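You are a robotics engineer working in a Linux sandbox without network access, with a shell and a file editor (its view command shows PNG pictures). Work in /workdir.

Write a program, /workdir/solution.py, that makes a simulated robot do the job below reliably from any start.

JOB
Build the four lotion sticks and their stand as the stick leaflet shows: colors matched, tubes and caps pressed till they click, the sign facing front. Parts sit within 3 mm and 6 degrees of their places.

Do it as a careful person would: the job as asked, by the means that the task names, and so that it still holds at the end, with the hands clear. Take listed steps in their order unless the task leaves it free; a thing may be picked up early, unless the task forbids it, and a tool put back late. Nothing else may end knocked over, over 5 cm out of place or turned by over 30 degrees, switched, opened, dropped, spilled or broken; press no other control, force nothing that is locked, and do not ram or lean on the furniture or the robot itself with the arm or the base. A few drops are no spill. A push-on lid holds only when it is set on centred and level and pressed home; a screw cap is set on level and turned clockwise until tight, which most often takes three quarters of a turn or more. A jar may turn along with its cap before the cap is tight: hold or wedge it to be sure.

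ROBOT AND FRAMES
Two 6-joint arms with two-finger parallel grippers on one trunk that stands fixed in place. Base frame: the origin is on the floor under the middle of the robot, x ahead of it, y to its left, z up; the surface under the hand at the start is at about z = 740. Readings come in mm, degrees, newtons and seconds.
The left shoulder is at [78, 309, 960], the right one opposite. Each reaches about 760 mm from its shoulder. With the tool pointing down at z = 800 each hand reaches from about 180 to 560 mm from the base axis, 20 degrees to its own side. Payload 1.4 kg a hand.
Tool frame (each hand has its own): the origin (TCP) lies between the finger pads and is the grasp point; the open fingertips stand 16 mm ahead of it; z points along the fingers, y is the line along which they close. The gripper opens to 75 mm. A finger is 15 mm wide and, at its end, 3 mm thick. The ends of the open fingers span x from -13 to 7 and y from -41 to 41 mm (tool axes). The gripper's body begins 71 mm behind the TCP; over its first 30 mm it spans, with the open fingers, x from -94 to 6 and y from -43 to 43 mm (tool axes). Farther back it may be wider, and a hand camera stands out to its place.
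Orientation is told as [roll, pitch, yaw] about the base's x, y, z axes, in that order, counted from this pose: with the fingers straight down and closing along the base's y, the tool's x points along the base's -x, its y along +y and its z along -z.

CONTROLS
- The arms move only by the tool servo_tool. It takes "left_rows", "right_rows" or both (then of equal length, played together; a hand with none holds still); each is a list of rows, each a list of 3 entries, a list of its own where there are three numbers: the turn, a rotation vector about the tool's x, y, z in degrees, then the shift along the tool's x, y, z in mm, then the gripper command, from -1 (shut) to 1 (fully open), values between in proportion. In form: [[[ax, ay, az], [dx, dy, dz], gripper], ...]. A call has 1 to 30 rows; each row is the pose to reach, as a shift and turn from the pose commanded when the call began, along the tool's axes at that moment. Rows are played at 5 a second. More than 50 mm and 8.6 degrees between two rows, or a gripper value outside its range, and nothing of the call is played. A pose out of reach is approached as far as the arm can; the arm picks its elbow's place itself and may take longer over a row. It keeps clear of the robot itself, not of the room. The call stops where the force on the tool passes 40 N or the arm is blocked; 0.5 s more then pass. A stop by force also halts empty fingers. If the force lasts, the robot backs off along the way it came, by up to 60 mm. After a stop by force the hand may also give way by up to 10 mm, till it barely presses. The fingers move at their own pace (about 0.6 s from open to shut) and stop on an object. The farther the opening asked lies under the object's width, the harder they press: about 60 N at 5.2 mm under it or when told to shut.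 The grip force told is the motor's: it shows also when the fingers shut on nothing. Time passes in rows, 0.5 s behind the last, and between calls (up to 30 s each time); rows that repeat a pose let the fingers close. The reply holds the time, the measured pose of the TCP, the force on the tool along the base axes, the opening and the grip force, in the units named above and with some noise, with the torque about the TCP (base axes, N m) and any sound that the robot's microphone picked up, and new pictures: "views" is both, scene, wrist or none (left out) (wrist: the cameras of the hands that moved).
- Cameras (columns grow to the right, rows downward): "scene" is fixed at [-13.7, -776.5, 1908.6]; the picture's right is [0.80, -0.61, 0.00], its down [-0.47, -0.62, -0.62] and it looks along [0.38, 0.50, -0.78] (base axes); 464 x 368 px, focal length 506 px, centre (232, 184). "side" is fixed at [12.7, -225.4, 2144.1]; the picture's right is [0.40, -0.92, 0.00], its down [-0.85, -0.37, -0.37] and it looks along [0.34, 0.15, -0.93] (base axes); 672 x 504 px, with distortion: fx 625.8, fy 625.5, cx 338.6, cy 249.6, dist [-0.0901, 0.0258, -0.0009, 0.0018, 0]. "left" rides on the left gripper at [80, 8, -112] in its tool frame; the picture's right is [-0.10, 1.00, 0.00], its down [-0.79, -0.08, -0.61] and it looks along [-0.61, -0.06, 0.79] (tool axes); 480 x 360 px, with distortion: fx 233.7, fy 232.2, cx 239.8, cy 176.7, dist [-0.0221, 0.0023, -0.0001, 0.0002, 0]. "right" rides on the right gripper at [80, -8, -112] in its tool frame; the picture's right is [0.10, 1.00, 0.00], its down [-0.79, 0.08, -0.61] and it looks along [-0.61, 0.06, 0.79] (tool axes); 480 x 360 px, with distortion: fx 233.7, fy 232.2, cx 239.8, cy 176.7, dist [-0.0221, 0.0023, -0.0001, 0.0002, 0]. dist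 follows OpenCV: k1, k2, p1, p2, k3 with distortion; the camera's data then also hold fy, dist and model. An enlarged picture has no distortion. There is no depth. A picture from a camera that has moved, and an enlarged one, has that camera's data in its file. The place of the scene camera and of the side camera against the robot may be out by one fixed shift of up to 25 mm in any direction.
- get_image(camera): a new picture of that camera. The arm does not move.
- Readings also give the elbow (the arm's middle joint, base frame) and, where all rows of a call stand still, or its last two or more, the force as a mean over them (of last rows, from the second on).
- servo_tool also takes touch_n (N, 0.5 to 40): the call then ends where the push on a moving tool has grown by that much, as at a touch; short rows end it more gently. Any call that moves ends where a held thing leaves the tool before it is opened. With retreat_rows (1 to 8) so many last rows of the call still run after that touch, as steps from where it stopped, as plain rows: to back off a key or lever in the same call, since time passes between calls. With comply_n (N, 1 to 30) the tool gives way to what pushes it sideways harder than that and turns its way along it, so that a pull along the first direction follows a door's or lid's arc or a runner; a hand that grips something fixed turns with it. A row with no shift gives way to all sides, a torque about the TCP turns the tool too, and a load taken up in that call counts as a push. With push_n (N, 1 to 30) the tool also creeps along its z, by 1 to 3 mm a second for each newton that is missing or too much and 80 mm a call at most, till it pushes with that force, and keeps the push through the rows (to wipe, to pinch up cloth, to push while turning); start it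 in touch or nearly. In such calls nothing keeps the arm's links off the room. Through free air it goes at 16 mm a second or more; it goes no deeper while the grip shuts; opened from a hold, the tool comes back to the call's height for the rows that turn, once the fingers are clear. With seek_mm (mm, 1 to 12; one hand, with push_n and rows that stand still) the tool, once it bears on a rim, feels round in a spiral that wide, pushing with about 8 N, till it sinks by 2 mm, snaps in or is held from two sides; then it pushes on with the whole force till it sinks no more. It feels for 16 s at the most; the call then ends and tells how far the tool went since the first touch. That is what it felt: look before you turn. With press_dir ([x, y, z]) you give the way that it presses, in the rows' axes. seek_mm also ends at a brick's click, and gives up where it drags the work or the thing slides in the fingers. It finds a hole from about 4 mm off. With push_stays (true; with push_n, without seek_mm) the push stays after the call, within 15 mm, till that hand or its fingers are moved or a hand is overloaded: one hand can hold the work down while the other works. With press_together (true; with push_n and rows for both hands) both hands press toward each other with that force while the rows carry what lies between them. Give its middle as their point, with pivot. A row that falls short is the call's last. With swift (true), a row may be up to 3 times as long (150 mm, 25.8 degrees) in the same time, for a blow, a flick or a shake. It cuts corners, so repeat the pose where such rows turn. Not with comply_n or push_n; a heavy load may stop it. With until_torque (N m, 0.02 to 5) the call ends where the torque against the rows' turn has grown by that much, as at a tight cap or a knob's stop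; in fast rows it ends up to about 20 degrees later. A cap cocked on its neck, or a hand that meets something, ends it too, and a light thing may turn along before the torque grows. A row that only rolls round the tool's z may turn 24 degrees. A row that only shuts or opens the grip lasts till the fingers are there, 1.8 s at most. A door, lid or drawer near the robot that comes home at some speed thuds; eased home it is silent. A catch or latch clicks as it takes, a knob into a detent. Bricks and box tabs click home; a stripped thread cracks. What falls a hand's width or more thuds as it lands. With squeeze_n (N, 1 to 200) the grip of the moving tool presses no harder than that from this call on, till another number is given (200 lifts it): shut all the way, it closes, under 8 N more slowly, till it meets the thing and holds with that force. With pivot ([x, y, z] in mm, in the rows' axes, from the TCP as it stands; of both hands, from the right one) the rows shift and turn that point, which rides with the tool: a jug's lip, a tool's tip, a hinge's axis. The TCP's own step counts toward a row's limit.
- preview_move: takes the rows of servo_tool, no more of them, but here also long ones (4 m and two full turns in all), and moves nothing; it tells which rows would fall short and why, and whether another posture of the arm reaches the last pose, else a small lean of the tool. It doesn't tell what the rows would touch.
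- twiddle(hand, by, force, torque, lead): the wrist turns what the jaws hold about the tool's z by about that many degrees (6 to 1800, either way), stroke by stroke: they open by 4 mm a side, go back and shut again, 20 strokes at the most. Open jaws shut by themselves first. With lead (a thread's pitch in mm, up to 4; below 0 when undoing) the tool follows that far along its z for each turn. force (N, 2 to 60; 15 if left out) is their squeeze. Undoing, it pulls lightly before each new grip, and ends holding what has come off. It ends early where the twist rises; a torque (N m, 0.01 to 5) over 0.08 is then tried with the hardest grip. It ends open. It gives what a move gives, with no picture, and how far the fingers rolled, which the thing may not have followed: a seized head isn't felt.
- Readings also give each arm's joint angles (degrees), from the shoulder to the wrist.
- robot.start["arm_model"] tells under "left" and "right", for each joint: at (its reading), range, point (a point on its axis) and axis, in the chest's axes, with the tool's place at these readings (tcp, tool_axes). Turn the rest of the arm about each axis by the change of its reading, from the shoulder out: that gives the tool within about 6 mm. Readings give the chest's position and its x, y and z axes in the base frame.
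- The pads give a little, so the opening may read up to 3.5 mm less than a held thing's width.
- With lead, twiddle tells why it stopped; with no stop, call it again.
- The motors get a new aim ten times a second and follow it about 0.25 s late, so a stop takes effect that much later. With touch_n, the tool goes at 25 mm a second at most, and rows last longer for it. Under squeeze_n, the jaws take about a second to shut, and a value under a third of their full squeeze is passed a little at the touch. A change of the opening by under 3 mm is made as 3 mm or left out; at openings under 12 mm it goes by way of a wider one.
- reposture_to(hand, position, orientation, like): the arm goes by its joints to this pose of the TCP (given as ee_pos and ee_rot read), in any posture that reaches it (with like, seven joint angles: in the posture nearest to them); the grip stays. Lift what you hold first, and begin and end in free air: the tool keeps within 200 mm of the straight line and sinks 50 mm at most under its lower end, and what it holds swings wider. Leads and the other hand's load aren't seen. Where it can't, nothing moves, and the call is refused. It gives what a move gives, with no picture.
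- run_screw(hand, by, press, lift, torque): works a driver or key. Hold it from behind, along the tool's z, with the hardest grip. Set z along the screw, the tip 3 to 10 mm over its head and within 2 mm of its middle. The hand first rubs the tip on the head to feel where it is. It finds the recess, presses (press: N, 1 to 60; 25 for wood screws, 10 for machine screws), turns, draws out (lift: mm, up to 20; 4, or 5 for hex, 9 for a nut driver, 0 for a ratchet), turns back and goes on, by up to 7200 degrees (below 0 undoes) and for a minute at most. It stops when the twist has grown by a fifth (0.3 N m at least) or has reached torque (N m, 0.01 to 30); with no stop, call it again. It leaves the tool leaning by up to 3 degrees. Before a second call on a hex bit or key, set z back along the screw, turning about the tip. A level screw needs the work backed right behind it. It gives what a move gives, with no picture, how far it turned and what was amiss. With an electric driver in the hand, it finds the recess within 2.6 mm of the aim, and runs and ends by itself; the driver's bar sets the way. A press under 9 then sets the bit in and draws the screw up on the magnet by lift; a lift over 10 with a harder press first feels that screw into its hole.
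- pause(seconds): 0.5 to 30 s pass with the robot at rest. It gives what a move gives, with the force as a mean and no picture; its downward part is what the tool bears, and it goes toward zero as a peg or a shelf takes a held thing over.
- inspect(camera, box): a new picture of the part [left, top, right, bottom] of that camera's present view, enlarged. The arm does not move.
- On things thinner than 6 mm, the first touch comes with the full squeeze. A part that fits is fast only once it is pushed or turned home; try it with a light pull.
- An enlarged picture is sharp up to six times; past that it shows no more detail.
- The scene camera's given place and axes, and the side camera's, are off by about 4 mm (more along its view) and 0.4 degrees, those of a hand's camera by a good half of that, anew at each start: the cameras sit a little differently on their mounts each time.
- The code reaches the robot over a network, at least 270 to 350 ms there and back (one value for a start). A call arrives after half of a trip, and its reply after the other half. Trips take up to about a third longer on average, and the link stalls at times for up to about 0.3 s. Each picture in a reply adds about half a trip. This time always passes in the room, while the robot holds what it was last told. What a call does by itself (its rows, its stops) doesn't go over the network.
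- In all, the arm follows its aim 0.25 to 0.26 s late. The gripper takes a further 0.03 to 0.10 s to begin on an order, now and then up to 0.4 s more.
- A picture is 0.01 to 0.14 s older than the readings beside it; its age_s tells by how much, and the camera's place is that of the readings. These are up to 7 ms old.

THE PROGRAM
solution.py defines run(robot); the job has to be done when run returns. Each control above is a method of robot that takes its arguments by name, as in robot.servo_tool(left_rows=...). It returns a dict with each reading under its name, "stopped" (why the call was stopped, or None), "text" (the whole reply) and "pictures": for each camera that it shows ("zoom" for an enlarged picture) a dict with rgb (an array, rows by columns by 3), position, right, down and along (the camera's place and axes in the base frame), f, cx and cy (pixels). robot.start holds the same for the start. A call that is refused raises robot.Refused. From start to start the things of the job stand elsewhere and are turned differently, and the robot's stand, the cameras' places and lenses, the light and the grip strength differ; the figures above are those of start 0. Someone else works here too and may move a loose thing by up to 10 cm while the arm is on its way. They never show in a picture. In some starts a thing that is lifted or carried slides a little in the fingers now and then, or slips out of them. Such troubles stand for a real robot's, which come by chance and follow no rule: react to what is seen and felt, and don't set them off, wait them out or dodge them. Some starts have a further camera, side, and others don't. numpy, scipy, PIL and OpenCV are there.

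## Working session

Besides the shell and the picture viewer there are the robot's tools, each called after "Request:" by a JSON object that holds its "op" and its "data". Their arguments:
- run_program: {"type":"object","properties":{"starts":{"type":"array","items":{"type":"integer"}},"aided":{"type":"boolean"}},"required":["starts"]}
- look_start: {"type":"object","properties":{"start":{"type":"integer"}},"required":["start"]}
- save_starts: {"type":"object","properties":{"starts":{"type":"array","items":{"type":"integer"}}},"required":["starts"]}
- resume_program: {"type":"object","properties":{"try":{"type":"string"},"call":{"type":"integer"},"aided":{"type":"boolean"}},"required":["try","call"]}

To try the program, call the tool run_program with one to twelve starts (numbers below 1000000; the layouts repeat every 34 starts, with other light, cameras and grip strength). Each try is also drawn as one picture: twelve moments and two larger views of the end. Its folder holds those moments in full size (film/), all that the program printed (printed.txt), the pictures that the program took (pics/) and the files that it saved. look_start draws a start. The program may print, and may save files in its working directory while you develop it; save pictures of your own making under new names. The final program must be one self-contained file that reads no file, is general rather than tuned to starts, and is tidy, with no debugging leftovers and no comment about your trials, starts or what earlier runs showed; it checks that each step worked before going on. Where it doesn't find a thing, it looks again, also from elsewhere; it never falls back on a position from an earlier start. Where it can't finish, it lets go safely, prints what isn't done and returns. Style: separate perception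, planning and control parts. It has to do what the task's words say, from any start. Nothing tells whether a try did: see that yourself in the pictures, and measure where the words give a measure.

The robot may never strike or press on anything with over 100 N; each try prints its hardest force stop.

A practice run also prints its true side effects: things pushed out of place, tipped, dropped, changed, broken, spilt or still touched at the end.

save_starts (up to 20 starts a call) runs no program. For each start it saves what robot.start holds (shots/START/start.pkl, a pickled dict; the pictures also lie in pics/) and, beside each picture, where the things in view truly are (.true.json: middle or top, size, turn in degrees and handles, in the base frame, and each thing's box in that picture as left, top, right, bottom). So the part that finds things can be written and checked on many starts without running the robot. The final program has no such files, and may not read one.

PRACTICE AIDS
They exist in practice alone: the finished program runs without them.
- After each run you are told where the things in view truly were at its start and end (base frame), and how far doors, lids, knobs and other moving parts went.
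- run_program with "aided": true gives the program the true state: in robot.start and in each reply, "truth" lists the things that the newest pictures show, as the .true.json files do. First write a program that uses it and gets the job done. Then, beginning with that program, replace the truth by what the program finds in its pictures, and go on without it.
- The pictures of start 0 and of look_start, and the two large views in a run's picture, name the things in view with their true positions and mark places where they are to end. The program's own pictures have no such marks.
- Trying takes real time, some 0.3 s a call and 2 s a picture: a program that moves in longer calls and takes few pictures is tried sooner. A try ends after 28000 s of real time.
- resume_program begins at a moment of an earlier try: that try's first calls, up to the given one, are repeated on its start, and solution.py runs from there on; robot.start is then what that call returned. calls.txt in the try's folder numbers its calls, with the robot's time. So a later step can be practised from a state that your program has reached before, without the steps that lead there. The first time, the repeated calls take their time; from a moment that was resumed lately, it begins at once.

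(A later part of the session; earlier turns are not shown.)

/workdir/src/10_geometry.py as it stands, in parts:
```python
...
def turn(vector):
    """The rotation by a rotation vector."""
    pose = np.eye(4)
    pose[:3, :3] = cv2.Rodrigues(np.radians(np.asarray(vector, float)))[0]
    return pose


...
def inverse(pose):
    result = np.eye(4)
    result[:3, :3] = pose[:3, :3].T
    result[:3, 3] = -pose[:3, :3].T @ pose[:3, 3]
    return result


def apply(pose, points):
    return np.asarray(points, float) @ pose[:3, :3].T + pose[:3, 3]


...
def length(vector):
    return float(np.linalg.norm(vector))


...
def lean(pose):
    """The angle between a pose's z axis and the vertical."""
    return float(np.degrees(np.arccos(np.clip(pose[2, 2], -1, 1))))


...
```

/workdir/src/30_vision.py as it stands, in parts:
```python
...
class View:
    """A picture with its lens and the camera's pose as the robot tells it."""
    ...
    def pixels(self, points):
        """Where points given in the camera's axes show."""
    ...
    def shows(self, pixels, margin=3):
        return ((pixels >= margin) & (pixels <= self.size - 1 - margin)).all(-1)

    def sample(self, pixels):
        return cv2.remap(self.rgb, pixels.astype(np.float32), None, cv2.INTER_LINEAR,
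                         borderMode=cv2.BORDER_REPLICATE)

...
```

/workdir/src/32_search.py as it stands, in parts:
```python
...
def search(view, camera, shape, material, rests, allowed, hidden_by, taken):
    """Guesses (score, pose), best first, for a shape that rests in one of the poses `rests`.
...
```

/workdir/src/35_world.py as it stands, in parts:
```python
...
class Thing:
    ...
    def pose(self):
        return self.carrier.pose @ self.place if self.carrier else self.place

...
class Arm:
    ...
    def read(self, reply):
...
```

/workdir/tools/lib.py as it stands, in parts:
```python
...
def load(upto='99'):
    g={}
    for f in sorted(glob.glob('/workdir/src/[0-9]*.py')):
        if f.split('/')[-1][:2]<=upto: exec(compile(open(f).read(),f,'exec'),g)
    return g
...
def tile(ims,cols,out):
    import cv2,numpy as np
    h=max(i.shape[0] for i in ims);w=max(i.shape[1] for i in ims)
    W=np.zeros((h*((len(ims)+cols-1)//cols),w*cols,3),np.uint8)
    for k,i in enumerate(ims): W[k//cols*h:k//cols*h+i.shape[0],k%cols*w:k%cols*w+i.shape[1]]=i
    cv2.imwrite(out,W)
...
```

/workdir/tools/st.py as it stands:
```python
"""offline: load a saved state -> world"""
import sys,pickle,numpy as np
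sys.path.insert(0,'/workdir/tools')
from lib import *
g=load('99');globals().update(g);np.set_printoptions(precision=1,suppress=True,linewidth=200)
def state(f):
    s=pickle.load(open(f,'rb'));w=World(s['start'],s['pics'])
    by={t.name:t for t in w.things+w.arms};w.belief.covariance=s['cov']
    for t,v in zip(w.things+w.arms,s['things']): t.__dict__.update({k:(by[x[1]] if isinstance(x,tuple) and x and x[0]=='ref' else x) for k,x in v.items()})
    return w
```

```bash
cd /workdir && grep -n "out of reach\|stopped" runs/02[34]_*/dev.txt | sed 's/runs\///; s/dev.txt:[0-9]*://; s/ err.*at \[/ at [/; s/F \[.*w [0-9. ]*//; s/hand out of reach, approached as far as the arm can//' | cut -c1-210; grep -h "snap\|click" runs/024_start2/dev.txt | cut -c1-200 | head -8;  awk '/===== purple cap/{f=1} f' runs/024_start10/dev.txt | grep -v '  fit' | cut -c1-170 | sed -n 14,40p
```

```text
023_start18/[479 751s]   L n=12 [124.1 219.4  55.8] at [ 192.1  136.4 1042.3] : the arm would meet the other arm; short by 13.0 mm and 2.0 degrees)
023_start18/[806 1288s]   L n=18 [ -93.2 -293.2   69.4] at [ 264.7   66.9 1189.7] : the arm would meet the other arm; short by 13.0 mm and 1.0 degrees)
023_start18/[810 1292s]   R n=8 [  1.2   0.2 -12.4] at [331.1  20.6 972.6] : the arm would meet the other arm; short by 4.0 mm and 1.0 degrees)
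023_start3/[49 73s]   R n=8 [-70.7   1.6  -0.6] push_n=2 at [466.4 -22.7 784.8] the measured one
023_start3/[64 102s]   R n=7 [-39.4   9.5  -6.1] push_n=2 at [312.4 -26.3 786.5] the measured one
023_start3/[111 198s]   L n=2 [0. 0. 0.] at [261.    8.1 779.6] : the arm can't take that pose from this posture; short by 0.0 mm and 3.0 degree
023_start3/[124 217s]   L n=2 [0. 0. 0.] at [261.3   7.9 779.6] : the arm can't take that pose from this posture; short by 0.0 mm and 3.0 degree
023_start3/[518 863s]   L n=11 [-109.9 -200.2  -41.4] at [194.  162.1 997.9] : the arm would meet the robot's body; short by 7.0 mm and 2.0 degrees)
023_start3/[730 1211s]   R n=12 [-65.4 177.8 -95.7] at [ 233.7 -181.2  975.1] : the arm would meet the robot's body; short by 5.0 mm and 0.0 degrees)
023_start3/[810 1352s]   L n=19 [-110.2 -378.3   80.7] at [ 234.8   17.4 1169.8] : the arm would meet the other arm; short by 33.0 mm and 6.0 degrees)
023_start3/[842 1401s]   L n=12 [  64.5  343.7 -177.7] at [ 273.2   67.1 1146.2] : the arm would meet the other arm; short by 8.0 mm and 1.0 degrees)
023_start7/[54 78s]   R n=3 [13.2 16.8 -2.9] push_n=2 at [274.2 -20.3 783.9] the measured one
023_start7/[70 106s]   L n=2 [0. 0. 0.] at [238.2   4.1 783.7] : the arm can't take that pose from this posture; short by 0.0 mm and 4.0 degree
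024_start10/[94 184s]   R n=3 [20.5 18.5  0.4] push_n=2 at [242.   -1.2 784.7] the measured one
024_start10/[531 1053s]   L n=19 [150.5 258.8  44.5] at [ 190.9   99.5 1091.4] : the arm would meet the other arm; short by 5.0 mm and 1.0 degrees)
024_start10/[531 1053s] TROUBLE the left hand was stopped on its way ['g', 'place', 'fit', 'park', 'travel']
024_start10/[642 1320s]   R n=7 [ -5.7 -11.4   0. ] push_n=25 at [272.2  72.9 850.1] : the arm would meet the robot's body; short by 0.0 mm and 0.0 degrees)
024_start10/[643 1321s]   R n=7 [-4.4 -8.9  0. ] push_n=30 at [272.2  72.8 850. ] : the arm would meet the robot's body; short by 10.0 mm and 0.0 degrees)
024_start10/[644 1322s]   R n=7 [-4.4 -8.9 -0. ] push_n=30 at [272.2  72.8 850. ] : the arm would meet the robot's body; short by 10.0 mm and 0.0 degrees)
024_start10/[675 1408s]   R n=7 [ -8.9 -14.3   0. ] push_n=25 at [280.5  87.2 831.4] : the arm would meet the robot's body; short by 0.0 mm and 0.0 degrees)
024_start10/[676 1409s]   R n=7 [ -8.6 -15.5   0. ] push_n=30 at [280.1  86.1 831.5] : the arm would meet the robot's body; short by 14.0 mm and 0.0 degrees)
024_start10/[677 1410s]   R n=7 [ -8.4 -14.9   0. ] push_n=30 at [280.2  85.8 831.3] : the arm would meet the robot's body; short by 17.0 mm and 0.0 degrees)
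024_start10/[708 1483s]   L n=13 [157.5 250.5   8.9] at [ 215.4  127.1 1089.7] : the arm would meet the other arm; short by 7.0 mm and 1.0 degrees)
024_start10/    raise Failed(f"the {arm.name} hand was stopped on its way")
024_start10/<run_path>.Failed: the left hand was stopped on its way
024_start12/[54 92s]   R n=5 [0. 0. 0.] push_n=1 comply_n=1 at [262.3   3.6 787.9] the measured one
024_start13/[56 90s]   L n=5 [-46.4   0.7  -2.6] push_n=2 at [316.  -16.7 781.2] : the arm would meet the robot's body; short by 7.0 mm and 0.0 degrees)
024_start13/[57 92s]   L n=5 [0. 0. 0.] push_n=1 comply_n=1 at [315.2 -16.2 780.9] : the arm would meet the robot's body; short by 0.0 mm and 0.0 degrees)
024_start9/[71 127s]   R n=2 [0. 0. 0.] at [243.4 -31.8 780.4] : the arm can't take that pose from this posture; short by 0.0 mm and 4.0 degre
[206 390s]   L n=7 [-0.1  0.5 -0. ] push_n=20 err [-0.   0.3 -7.3] at [272.   86.6 812.6] F [-1.   0.9 18.2] w 29.0 33.9  heard: snap
[235 453s]   L n=7 [0.4 0.2 0. ] push_n=15 err [-0.1  0.8 -1.1] at [275.9  30.7 814. ] F [-1.4  1.7 17.1] w 29.0 36.5  heard: snap
[265 520s]   L n=7 [-0.3  0.1 -0. ] push_n=15 err [-0.5 -0.4 -1.3] at [272.5 -30.3 814.5] F [-1.2  1.8 15.8] w 28.8 34.9  heard: snap
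[296 592s]   L n=7 [-0.1 -0.   0. ] push_n=15 err [-0.2  0.2 -1.5] at [275.2 -88.5 813.6] F [-2.2  1.3 17. ] w 29.0 35.2  heard: snap
[477 953s]   R n=7 [-0.3 -1.   0. ] push_n=15 err [-0.6 -0.5 -2.1] at [274.3  83.4 846.4] F [-1.2  0.  16.7] w 30.8 35.2  heard: snap
[514 1032s]   R n=7 [-1. -1.  0.] push_n=15 err [-0.8  0.1 -1.8] at [274.2  26.1 849.3] F [-1.3 -1.8 17. ] w 30.8 34.9  heard: snap
[558 1122s]   R n=7 [-0.2 -0.2  0. ] push_n=10 err [ 0.  -0.1 -1.8] at [276.5 -30.7 849. ] F [-3.  -2.8 13.4] w 30.8 33.1  heard: snap
[601 1210s]   R n=7 [-0.4 -0.5  0. ] push_n=15 err [-0.6 -0.4 -1.4] at [273.8 -89.5 847.3] F [ 0.5 -0.1 17.6] w 30.8 35.8  heard: snap
[509 1006s] come purple cap 11 [-0.1 -1.4 31.3] [-0.4  0.   0.2] grasp [ 3.9 -0.1 24.9] F [1.6 1.7 1.1] lean 1.1
[510 1009s]   R n=3 [  0.1   1.2 -11.1] err [ 0.8 -0.1  0.7] at [268.   52.1 872.1] F [-0.2  0.3  1.9] w 31.0 37.9 
[511 1018s]   L n=21 [-146.1 -257.   -47.2] err [ 4.6 -0.5  0.5] at [143.6  92.4 954.5] F [0.3 0.3 1.3] w 74.7 0.1 
[514 1018s] add_eye purple cap 22 [ 0.4  0.6 19.7] [-0.2 -0.1 -0. ] grasp [ 3.7 -0.  25.2] F [0.3 0.3 1.3] lean 1.0
[515 1025s]   R n=8 [-0.4 -0.7 -7.2] err [-0.6  0.6  0.4] at [266.7  52.1 864.4] F [-0.8 -0.3  2.5] w 31.0 37.8 
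[517 1025s] aim purple cap 22 [-1.2  1.1 12.8] [ 0.1 -0.3 -0.4] grasp [ 3.7 -0.1 25.3] F [-0.8 -0.3  2.5] lean 0.9
[518 1030s]   R n=8 [ 1.4 -1.1 -0.4] err [-0.  -0.6 -0.6] at [267.3  50.8 863.5] F [-1.1 -1.5  1. ] w 31.0 37.6 
[520 1030s] aim purple cap 22 [ 0.1 -0.7 12. ] [0.1 0.2 0.1] grasp [ 3.7 -0.1 25.2] F [-1.1 -1.5  1. ] lean 0.8
[521 1035s]   R n=4 [-0.  -0.  -5.5] err [0.3 0.1 0.9] at [267.8  50.7 859. ] F [-0.3  0.1  1.5] w 31.0 38.0 
[523 1035s] dip purple cap 22 [ 0.2 -0.2  7.3] [0.2 0.3 0.2] grasp [ 3.8 -0.1 25. ] F [-0.3  0.1  1.5] lean 0.7
[524 1039s]   R n=2 [-0.3  0.3 -5.3] err [-0.2  0.4 -1. ] at [267.4  51.5 852.3] F [ 0.2 -1.8  1.3] w 31.0 37.9 
[526 1039s] lower purple cap 22 [ 0.1 -0.1  1. ] [0.1 0.2 0.2] grasp [ 3.9 -0.1 24.8] F [ 0.2 -1.8  1.3] lean 0.9
[527 1044s]   R n=7 [-0.1  0.1  0. ] push_n=4 err [-0.1  0.3 -2.3] at [267.7  51.6 849.9] F [-1.  -2.2  6.9] w 31.0 37.8 
[528 1047s]   R n=7 [ 0.1 -0.2 -0. ] push_n=10 err [ 0.1  0.9 -0.4] at [267.9  52.3 849.5] F [ 0.9  0.4 11.3] w 31.0 38.1 
[529 1049s]   R n=7 [-0.1 -0.7  0. ] push_n=15 err [-0.4  0.  -1.8] at [267.4  51.6 847.7] F [ 0.6  0.  16. ] w 31.0 38.0  heard: snap
[530 1051s]   R n=5 [0. 0. 0.] push_n=1 comply_n=1 err [ 0.9 -0.1  1.9] at [268.3  51.6 849.5] F [0.4 2.9 6.2] w 31.0 38.0 
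[531 1053s]   L n=19 [150.5 258.8  44.5] err [-102.2 -252.1   93.9] at [ 190.9   99.5 1091.4] F [-0.5 -0.4 -0.1] w 74.7 0.0  left hand out of reach, approached as far as 
[531 1053s] TROUBLE the left hand was stopped on its way ['g', 'place', 'fit', 'park', 'travel']
[532 1056s]   R n=8 [ 0.2  0.3 69.7] err [-1.4 -0.2 -3. ] at [266.9  51.3 916.7] F [ 0.4  0.8 -2.4] w 31.0 37.9 
[533 1056s] SAVED recover533 after call 533
[534 1061s]   L n=11 [101.9 252.  -94.3] err [-6.1 -0.1 -2.3] at [284.1 349.8 997.9] F [1.5 0.1 1.2] w 74.7 0.1 
[535 1062s]   R n=2 [  1.2  -0.2 -25. ] err [ 0.9 -1.1  2.3] at [268.6  50.5 894.4] F [ 0.3 -0.4  0.8] w 31.0 38.0 
[537 1062s] come purple cap 10 [-0.5 -0.2 43.4] [0.1 0.1 0.1] grasp [ 4.1 -0.1 24.8] F [ 0.3 -0.4  0.8] lean 0.9
[538 1067s]   R n=2 [  0.4   0.2 -14.3] err [-0.5  0.4 -0.7] at [267.4  51.6 879.6] F [ 0.5 -0.4  1.4] w 31.0 37.8 
[539 1067s] come purple cap 10 [ 0.2 -0.4 28.6] [-0.4  0.1 -0.2] grasp [ 4.1 -0.1 24.8] F [ 0.5 -0.4  1.4] lean 0.9
[540 1071s]   R n=3 [-0.2  0.1 -8.4] err [ 0.1 -0.  -0.7] at [268.   51.3 870.5] F [0.8 0.4 0.8] w 31.0 37.4 
[541 1078s]   L n=21 [-148.  -259.2  -42.2] err [2.4 3.3 3.5] at [141.9  95.5 957.2] F [-1.  -1.   1.3] w 74.7 0.0 
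```

```bash
cd /workdir && cat > /tmp/a2.py <<'E'
import sys;sys.path.insert(0,'/workdir/tools')
from st import *
import glob,re,os
def shades(view,pose):
    out=[]
    for yaw in (0,90,180,270):
        spots=np.array([[(x,y+side,150) for x in (3,4.5,6) for y in (-.8,0,.8)] for side in (0,-5.3,5.3)])
        level=view.sample(view.pixels(apply(pose@turn(Z*yaw),spots))).mean((1,2))
        out.append(level[0]/level[1:].mean())
    return np.array(out)
ims=[]
for d in sorted(glob.glob('/workdir/runs/02[34]_*')):
    L=open(d+'/dev.txt').read().split('\n');o=[]
    for i,l in enumerate(L):
        if re.search(r'find \w+ post True|PLACED \w+ \w+ post',l):
            name=re.search(r'(first|second) post',l)[0]
            fits=[int(re.search(r'fit(\d+)',x)[1]) for x in L[i-4:i] if re.search(r'fit\d+ [fs]Pos',x)]
            if not fits: o.append('?');continue
            ps=[pickle.load(open(f'{d}/fit/{n:04d}.pkl','rb')) for n in (fits if 'find' in l else fits[-1:])]
            p=max(ps,key=lambda p:p['support'][0]*min(p['seen'][0],.6));v=View(p['pic'],p['gain']);P=p['poses'][0]
            s=shades(v,P);eye=inverse(P)[:3,3]-Z*150;c=v.pixels(apply(P,(0,0,150)))
            o.append(('F' if 'find' in l else 'P')+' '.join(f'{x:.2f}' for x in s)+f' el{np.degrees(np.arctan2(eye[2],length(eye[:2]))):.0f}'+('' if v.shows(c) else ' OUT'))
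            r=int(22*v.focal[0]/length(eye))
            ims.append(cv2.resize(cv2.getRectSubPix(p['pic']['rgb'][...,::-1].copy(),(2*r,2*r),(float(c[0]),float(c[1]))),(100,100)))
    print(d.split('/')[-1],*o,sep=' | ')
tile(ims,14,'/tmp/m.png')
E
python3 /tmp/a2.py
```

```text
023_start1 | F0.22 0.99 1.03 0.98 el32 | F0.27 1.03 1.03 0.99 el33
023_start18 | F0.22 0.98 1.02 1.01 el32 | F0.21 0.95 1.02 1.01 el31 | P0.24 0.99 0.98 1.02 el32 | P1.00 0.99 1.09 0.98 el9 | P0.23 0.98 0.92 0.96 el49
023_start3 | F0.20 0.98 1.03 0.97 el33 | F0.24 1.00 1.02 1.00 el34 | P0.23 0.93 1.04 0.98 el32 | P0.16 0.99 1.04 0.97 el31 | P0.32 0.97 1.09 1.03 el49
023_start7 | F0.29 1.00 1.04 0.99 el34 | F0.51 1.03 1.02 0.99 el33
024_start0 | F0.30 1.01 1.03 1.00 el30 | F0.97 1.03 0.98 0.25 el30 | P0.41 1.03 1.03 1.05 el14 | P0.95 1.07 0.95 0.36 el15 | P0.99 0.99 1.01 0.34 el49
024_start10 | F0.29 1.02 1.03 1.00 el31 | F0.23 1.00 1.03 0.99 el32
024_start11 | F0.31 1.04 1.03 0.99 el31 | F0.25 0.99 1.04 0.98 el32
024_start12 | F0.31 1.02 1.03 1.00 el30 | F0.25 0.98 1.03 0.99 el31 | P0.23 1.00 1.03 1.01 el16 | P0.14 1.02 1.03 1.03 el22 | P0.33 1.03 0.95 0.97 el50
024_start13 | F0.97 1.02 0.98 0.21 el29 | F0.25 1.02 1.03 1.00 el29 | P0.97 1.03 1.00 0.49 el14 | P0.93 1.06 0.90 1.10 el-3 | P0.31 1.00 1.11 1.02 el48
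024_start2 | F0.26 1.00 1.02 1.00 el33 | F0.23 0.95 1.02 0.99 el34 | P0.24 0.95 0.96 1.02 el34 | P0.22 1.05 1.02 0.97 el19 | P0.33 0.98 1.04 1.07 el48
024_start4 | F0.26 1.00 1.02 1.00 el31 | F0.25 0.96 1.02 0.99 el31
024_start5 | F0.34 1.02 1.03 0.99 el31 | F0.30 0.99 1.03 0.99 el35 | P0.24 0.95 0.92 1.06 el25 | P0.15 1.01 1.01 1.07 el33 | P0.43 1.00 0.99 0.96 el49
024_start8 | F0.30 1.03 1.03 0.99 el31 | F0.22 0.99 1.04 0.99 el33
024_start9 | F0.20 0.99 1.02 1.01 el34 | F0.21 0.96 1.02 0.99 el34 | P0.20 0.98 1.02 1.03 el32 | P0.17 1.03 1.02 1.04 el21 | P0.32 0.97 1.04 1.00 el50
```

View /tmp/m.png

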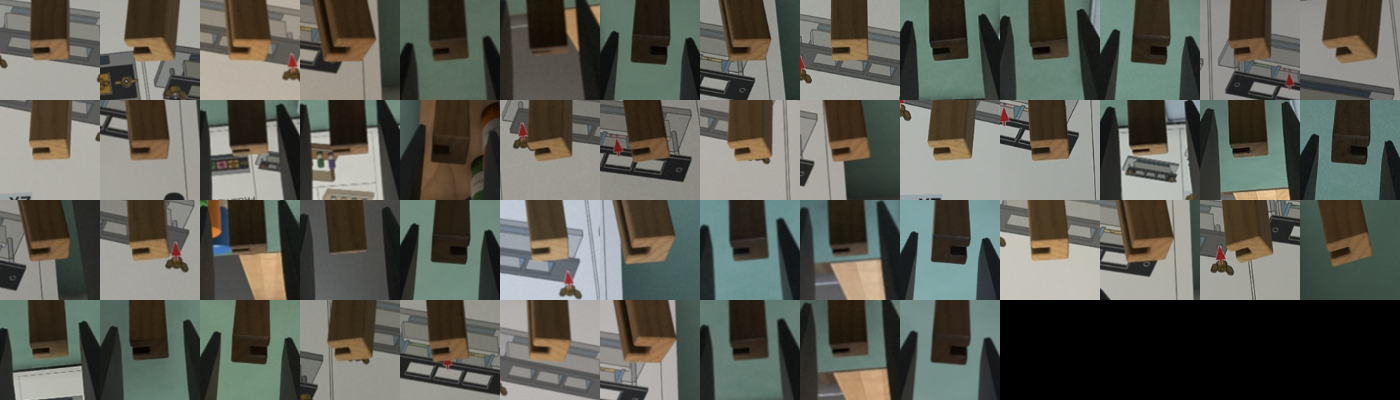

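```bash
cd /workdir && cat > /tmp/a3.py <<'E'
import sys;sys.path.insert(0,'/workdir/tools')
from st import *
import glob,re,os,collections
R=collections.defaultdict(list)
for d in sorted(glob.glob('/workdir/runs/024_*')):
    L=open(d+'/dev.txt').read().split('\n');last=None;first=False
    for i,l in enumerate(L):
        if '=====' in l: first=True
        m=re.search(r'\] aim (\w+) (tube|refill|cap) ',l)
        if m: last=(i,m[1],m[2])
        m=re.search(r'\] dip (\w+) (tube|refill|cap) \d+ \[([^\]]*)\]',l)
        if m and last and first:
            first=False;i0,c,k=last;n=int(re.search(r'fit(\d+)',L[i0-1])[1]);p=pickle.load(open(f'{d}/fit/{n:04d}.pkl','rb'));P=dict(zip(p['names'],p['poses']))
            b=c+(' dial' if k=='tube' else ' tube')
            if 'stand' not in P or b not in P: continue
            S=inverse(P['stand']);h=23 if k=='tube' else 52;nom=np.r_[WELLS[c],46 if k=='tube' else 93]
            R[k].append(np.r_[apply(S@P[b],Z*h)-nom,lean(S@P[b]),(S@P[c+' '+k])[:2,3]-nom[:2]])
for k,v in R.items(): v=np.array(v);print(k,len(v),'mean',v.mean(0).round(2),'sd',v.std(0).round(2))
E
python3 /tmp/a3.py; grep -h "PLACED" runs/024_*/dev.txt | python3 -c "
import sys,re,collections,numpy as np
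R=collections.defaultdict(list)
for l in sys.stdin:
    m=re.search(r'(\w+) on stand \[([^\]]*)\] lean ([\d.]+).*lands (\d+) dips (\d+)',l);R[m[1]].append([float(x) for x in m[2].split()][1:]+[float(m[3]),int(m[4]),int(m[5])])
for k,v in R.items(): print(k,len(v),np.mean(v,0).round(2),np.std(v,0).round(2),np.max(v,0))"
```

```text
tube 28 mean [-0.1  0.4  1.7  1.6 -0.3  0.3] sd [0.6 1.1 3.6 1.1 0.7 0.8]
refill 28 mean [-0.2  1.3 -1.8  0.8  0.3  1.1] sd [0.4 0.4 0.3 0.2 0.6 0.6]
cap 25 mean [-0.5  0.5 -0.9  0.7 -0.3  0.5] sd [0.6 0.5 0.3 0.2 0.7 0.7]
dial 28 [-11.64  23.95   0.38   2.     1.  ] [0.31 0.29 0.2  0.8  0.  ] [-11.1  24.6   0.8   4.    1. ]
tube 28 [-11.37  39.3    1.35   2.21   1.  ] [0.46 0.37 0.15 0.82 0.  ] [-10.2  39.9   1.7   4.    1. ]
refill 28 [-11.18  46.36   0.44   2.36   1.  ] [0.51 0.43 0.38 1.08 0.  ] [-10.3  47.5   1.7   4.    1. ]
cap 24 [-11.48  82.2    0.16   2.17   1.17] [0.38 0.39 0.09 1.31 0.37] [-10.7  82.8   0.3   6.    2. ]
post 18 [35.25  9.63  0.38  4.22  1.28] [0.13 0.36 0.23 3.19 0.65] [35.5 10.3  0.9 15.   3. ]
sign 6 [ 36.07 110.7    1.12  17.5    6.83] [ 1.41  0.2   0.97 21.51  8.49] [ 38.9 111.    2.6  56.   22. ]
```

```bash
cd /workdir && cat > /tmp/a4.py <<'E'
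import glob,re,sys,numpy as np
for d in sorted(glob.glob(f'/workdir/runs/{sys.argv[1]}_*')):
    o=[];prev=None
    for l in open(d+'/dev.txt'):
        m=re.search(r'===== ((?:\w+ )?\w+) (left|right)',l)
        if m: name=m[1];prev=None
        m=re.search(r'\[(\d+) .*?\] (held|\w+) .*?(?:grasp )?\[([^\]]*)\] F' if 'grasp' in l else r'\[(\d+) .*?\] (held) \[([^\]]*)\]',l)
        if m:
            g=np.array(re.findall(r'-?[\d.]+',l.split('grasp')[1].split(']')[0] if 'grasp' in l else m[3]),float)
            if prev is not None and np.linalg.norm(g-prev)>4: o.append(f'{name}@{m[1]} {m[2]} {(g-prev).round(0)}')
            prev=g
    print(d.split('/')[-1],*o[:7],sep=' | ')
E
python3 /tmp/a4.py "02[34]"
```

```text
023_start1
023_start18 | purple refill@330 press [-2.  0. 13.] | first post@634 add_eye [ 4.  0. -3.] | first post@637 aim [-5. -0. 10.] | first post@640 aim [ 4.  0. -2.] | first post@646 lower [14.  0.  1.] | first post@649 press [ 1. -0.  5.] | second post@703 aim [7. 0. 8.]
023_start3 | orange tube@328 press [-1.  0. -4.]
023_start7
024_start0 | green refill@448 come [4. 0. 3.] | green refill@458 dip [-2.  0.  4.] | first post@714 add_eye [ 4.  0. -3.] | sign@865 come [-2.  0.  4.]
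024_start10 | purple cap@618 come [9. 0. 4.]
024_start11
024_start12 | first post@638 aim [3. 0. 5.]
024_start13 | second post@656 add_eye [ 6.  0. -4.] | second post@662 aim [ 4.  0. -2.] | second post@665 aim [ 3.  0. -3.] | second post@668 aim [ 4.  0. -4.] | second post@677 aim [ 4.  0. -2.] | second post@683 dip [ 3.  0. -3.]
024_start2
024_start4
024_start5
024_start8
024_start9
```

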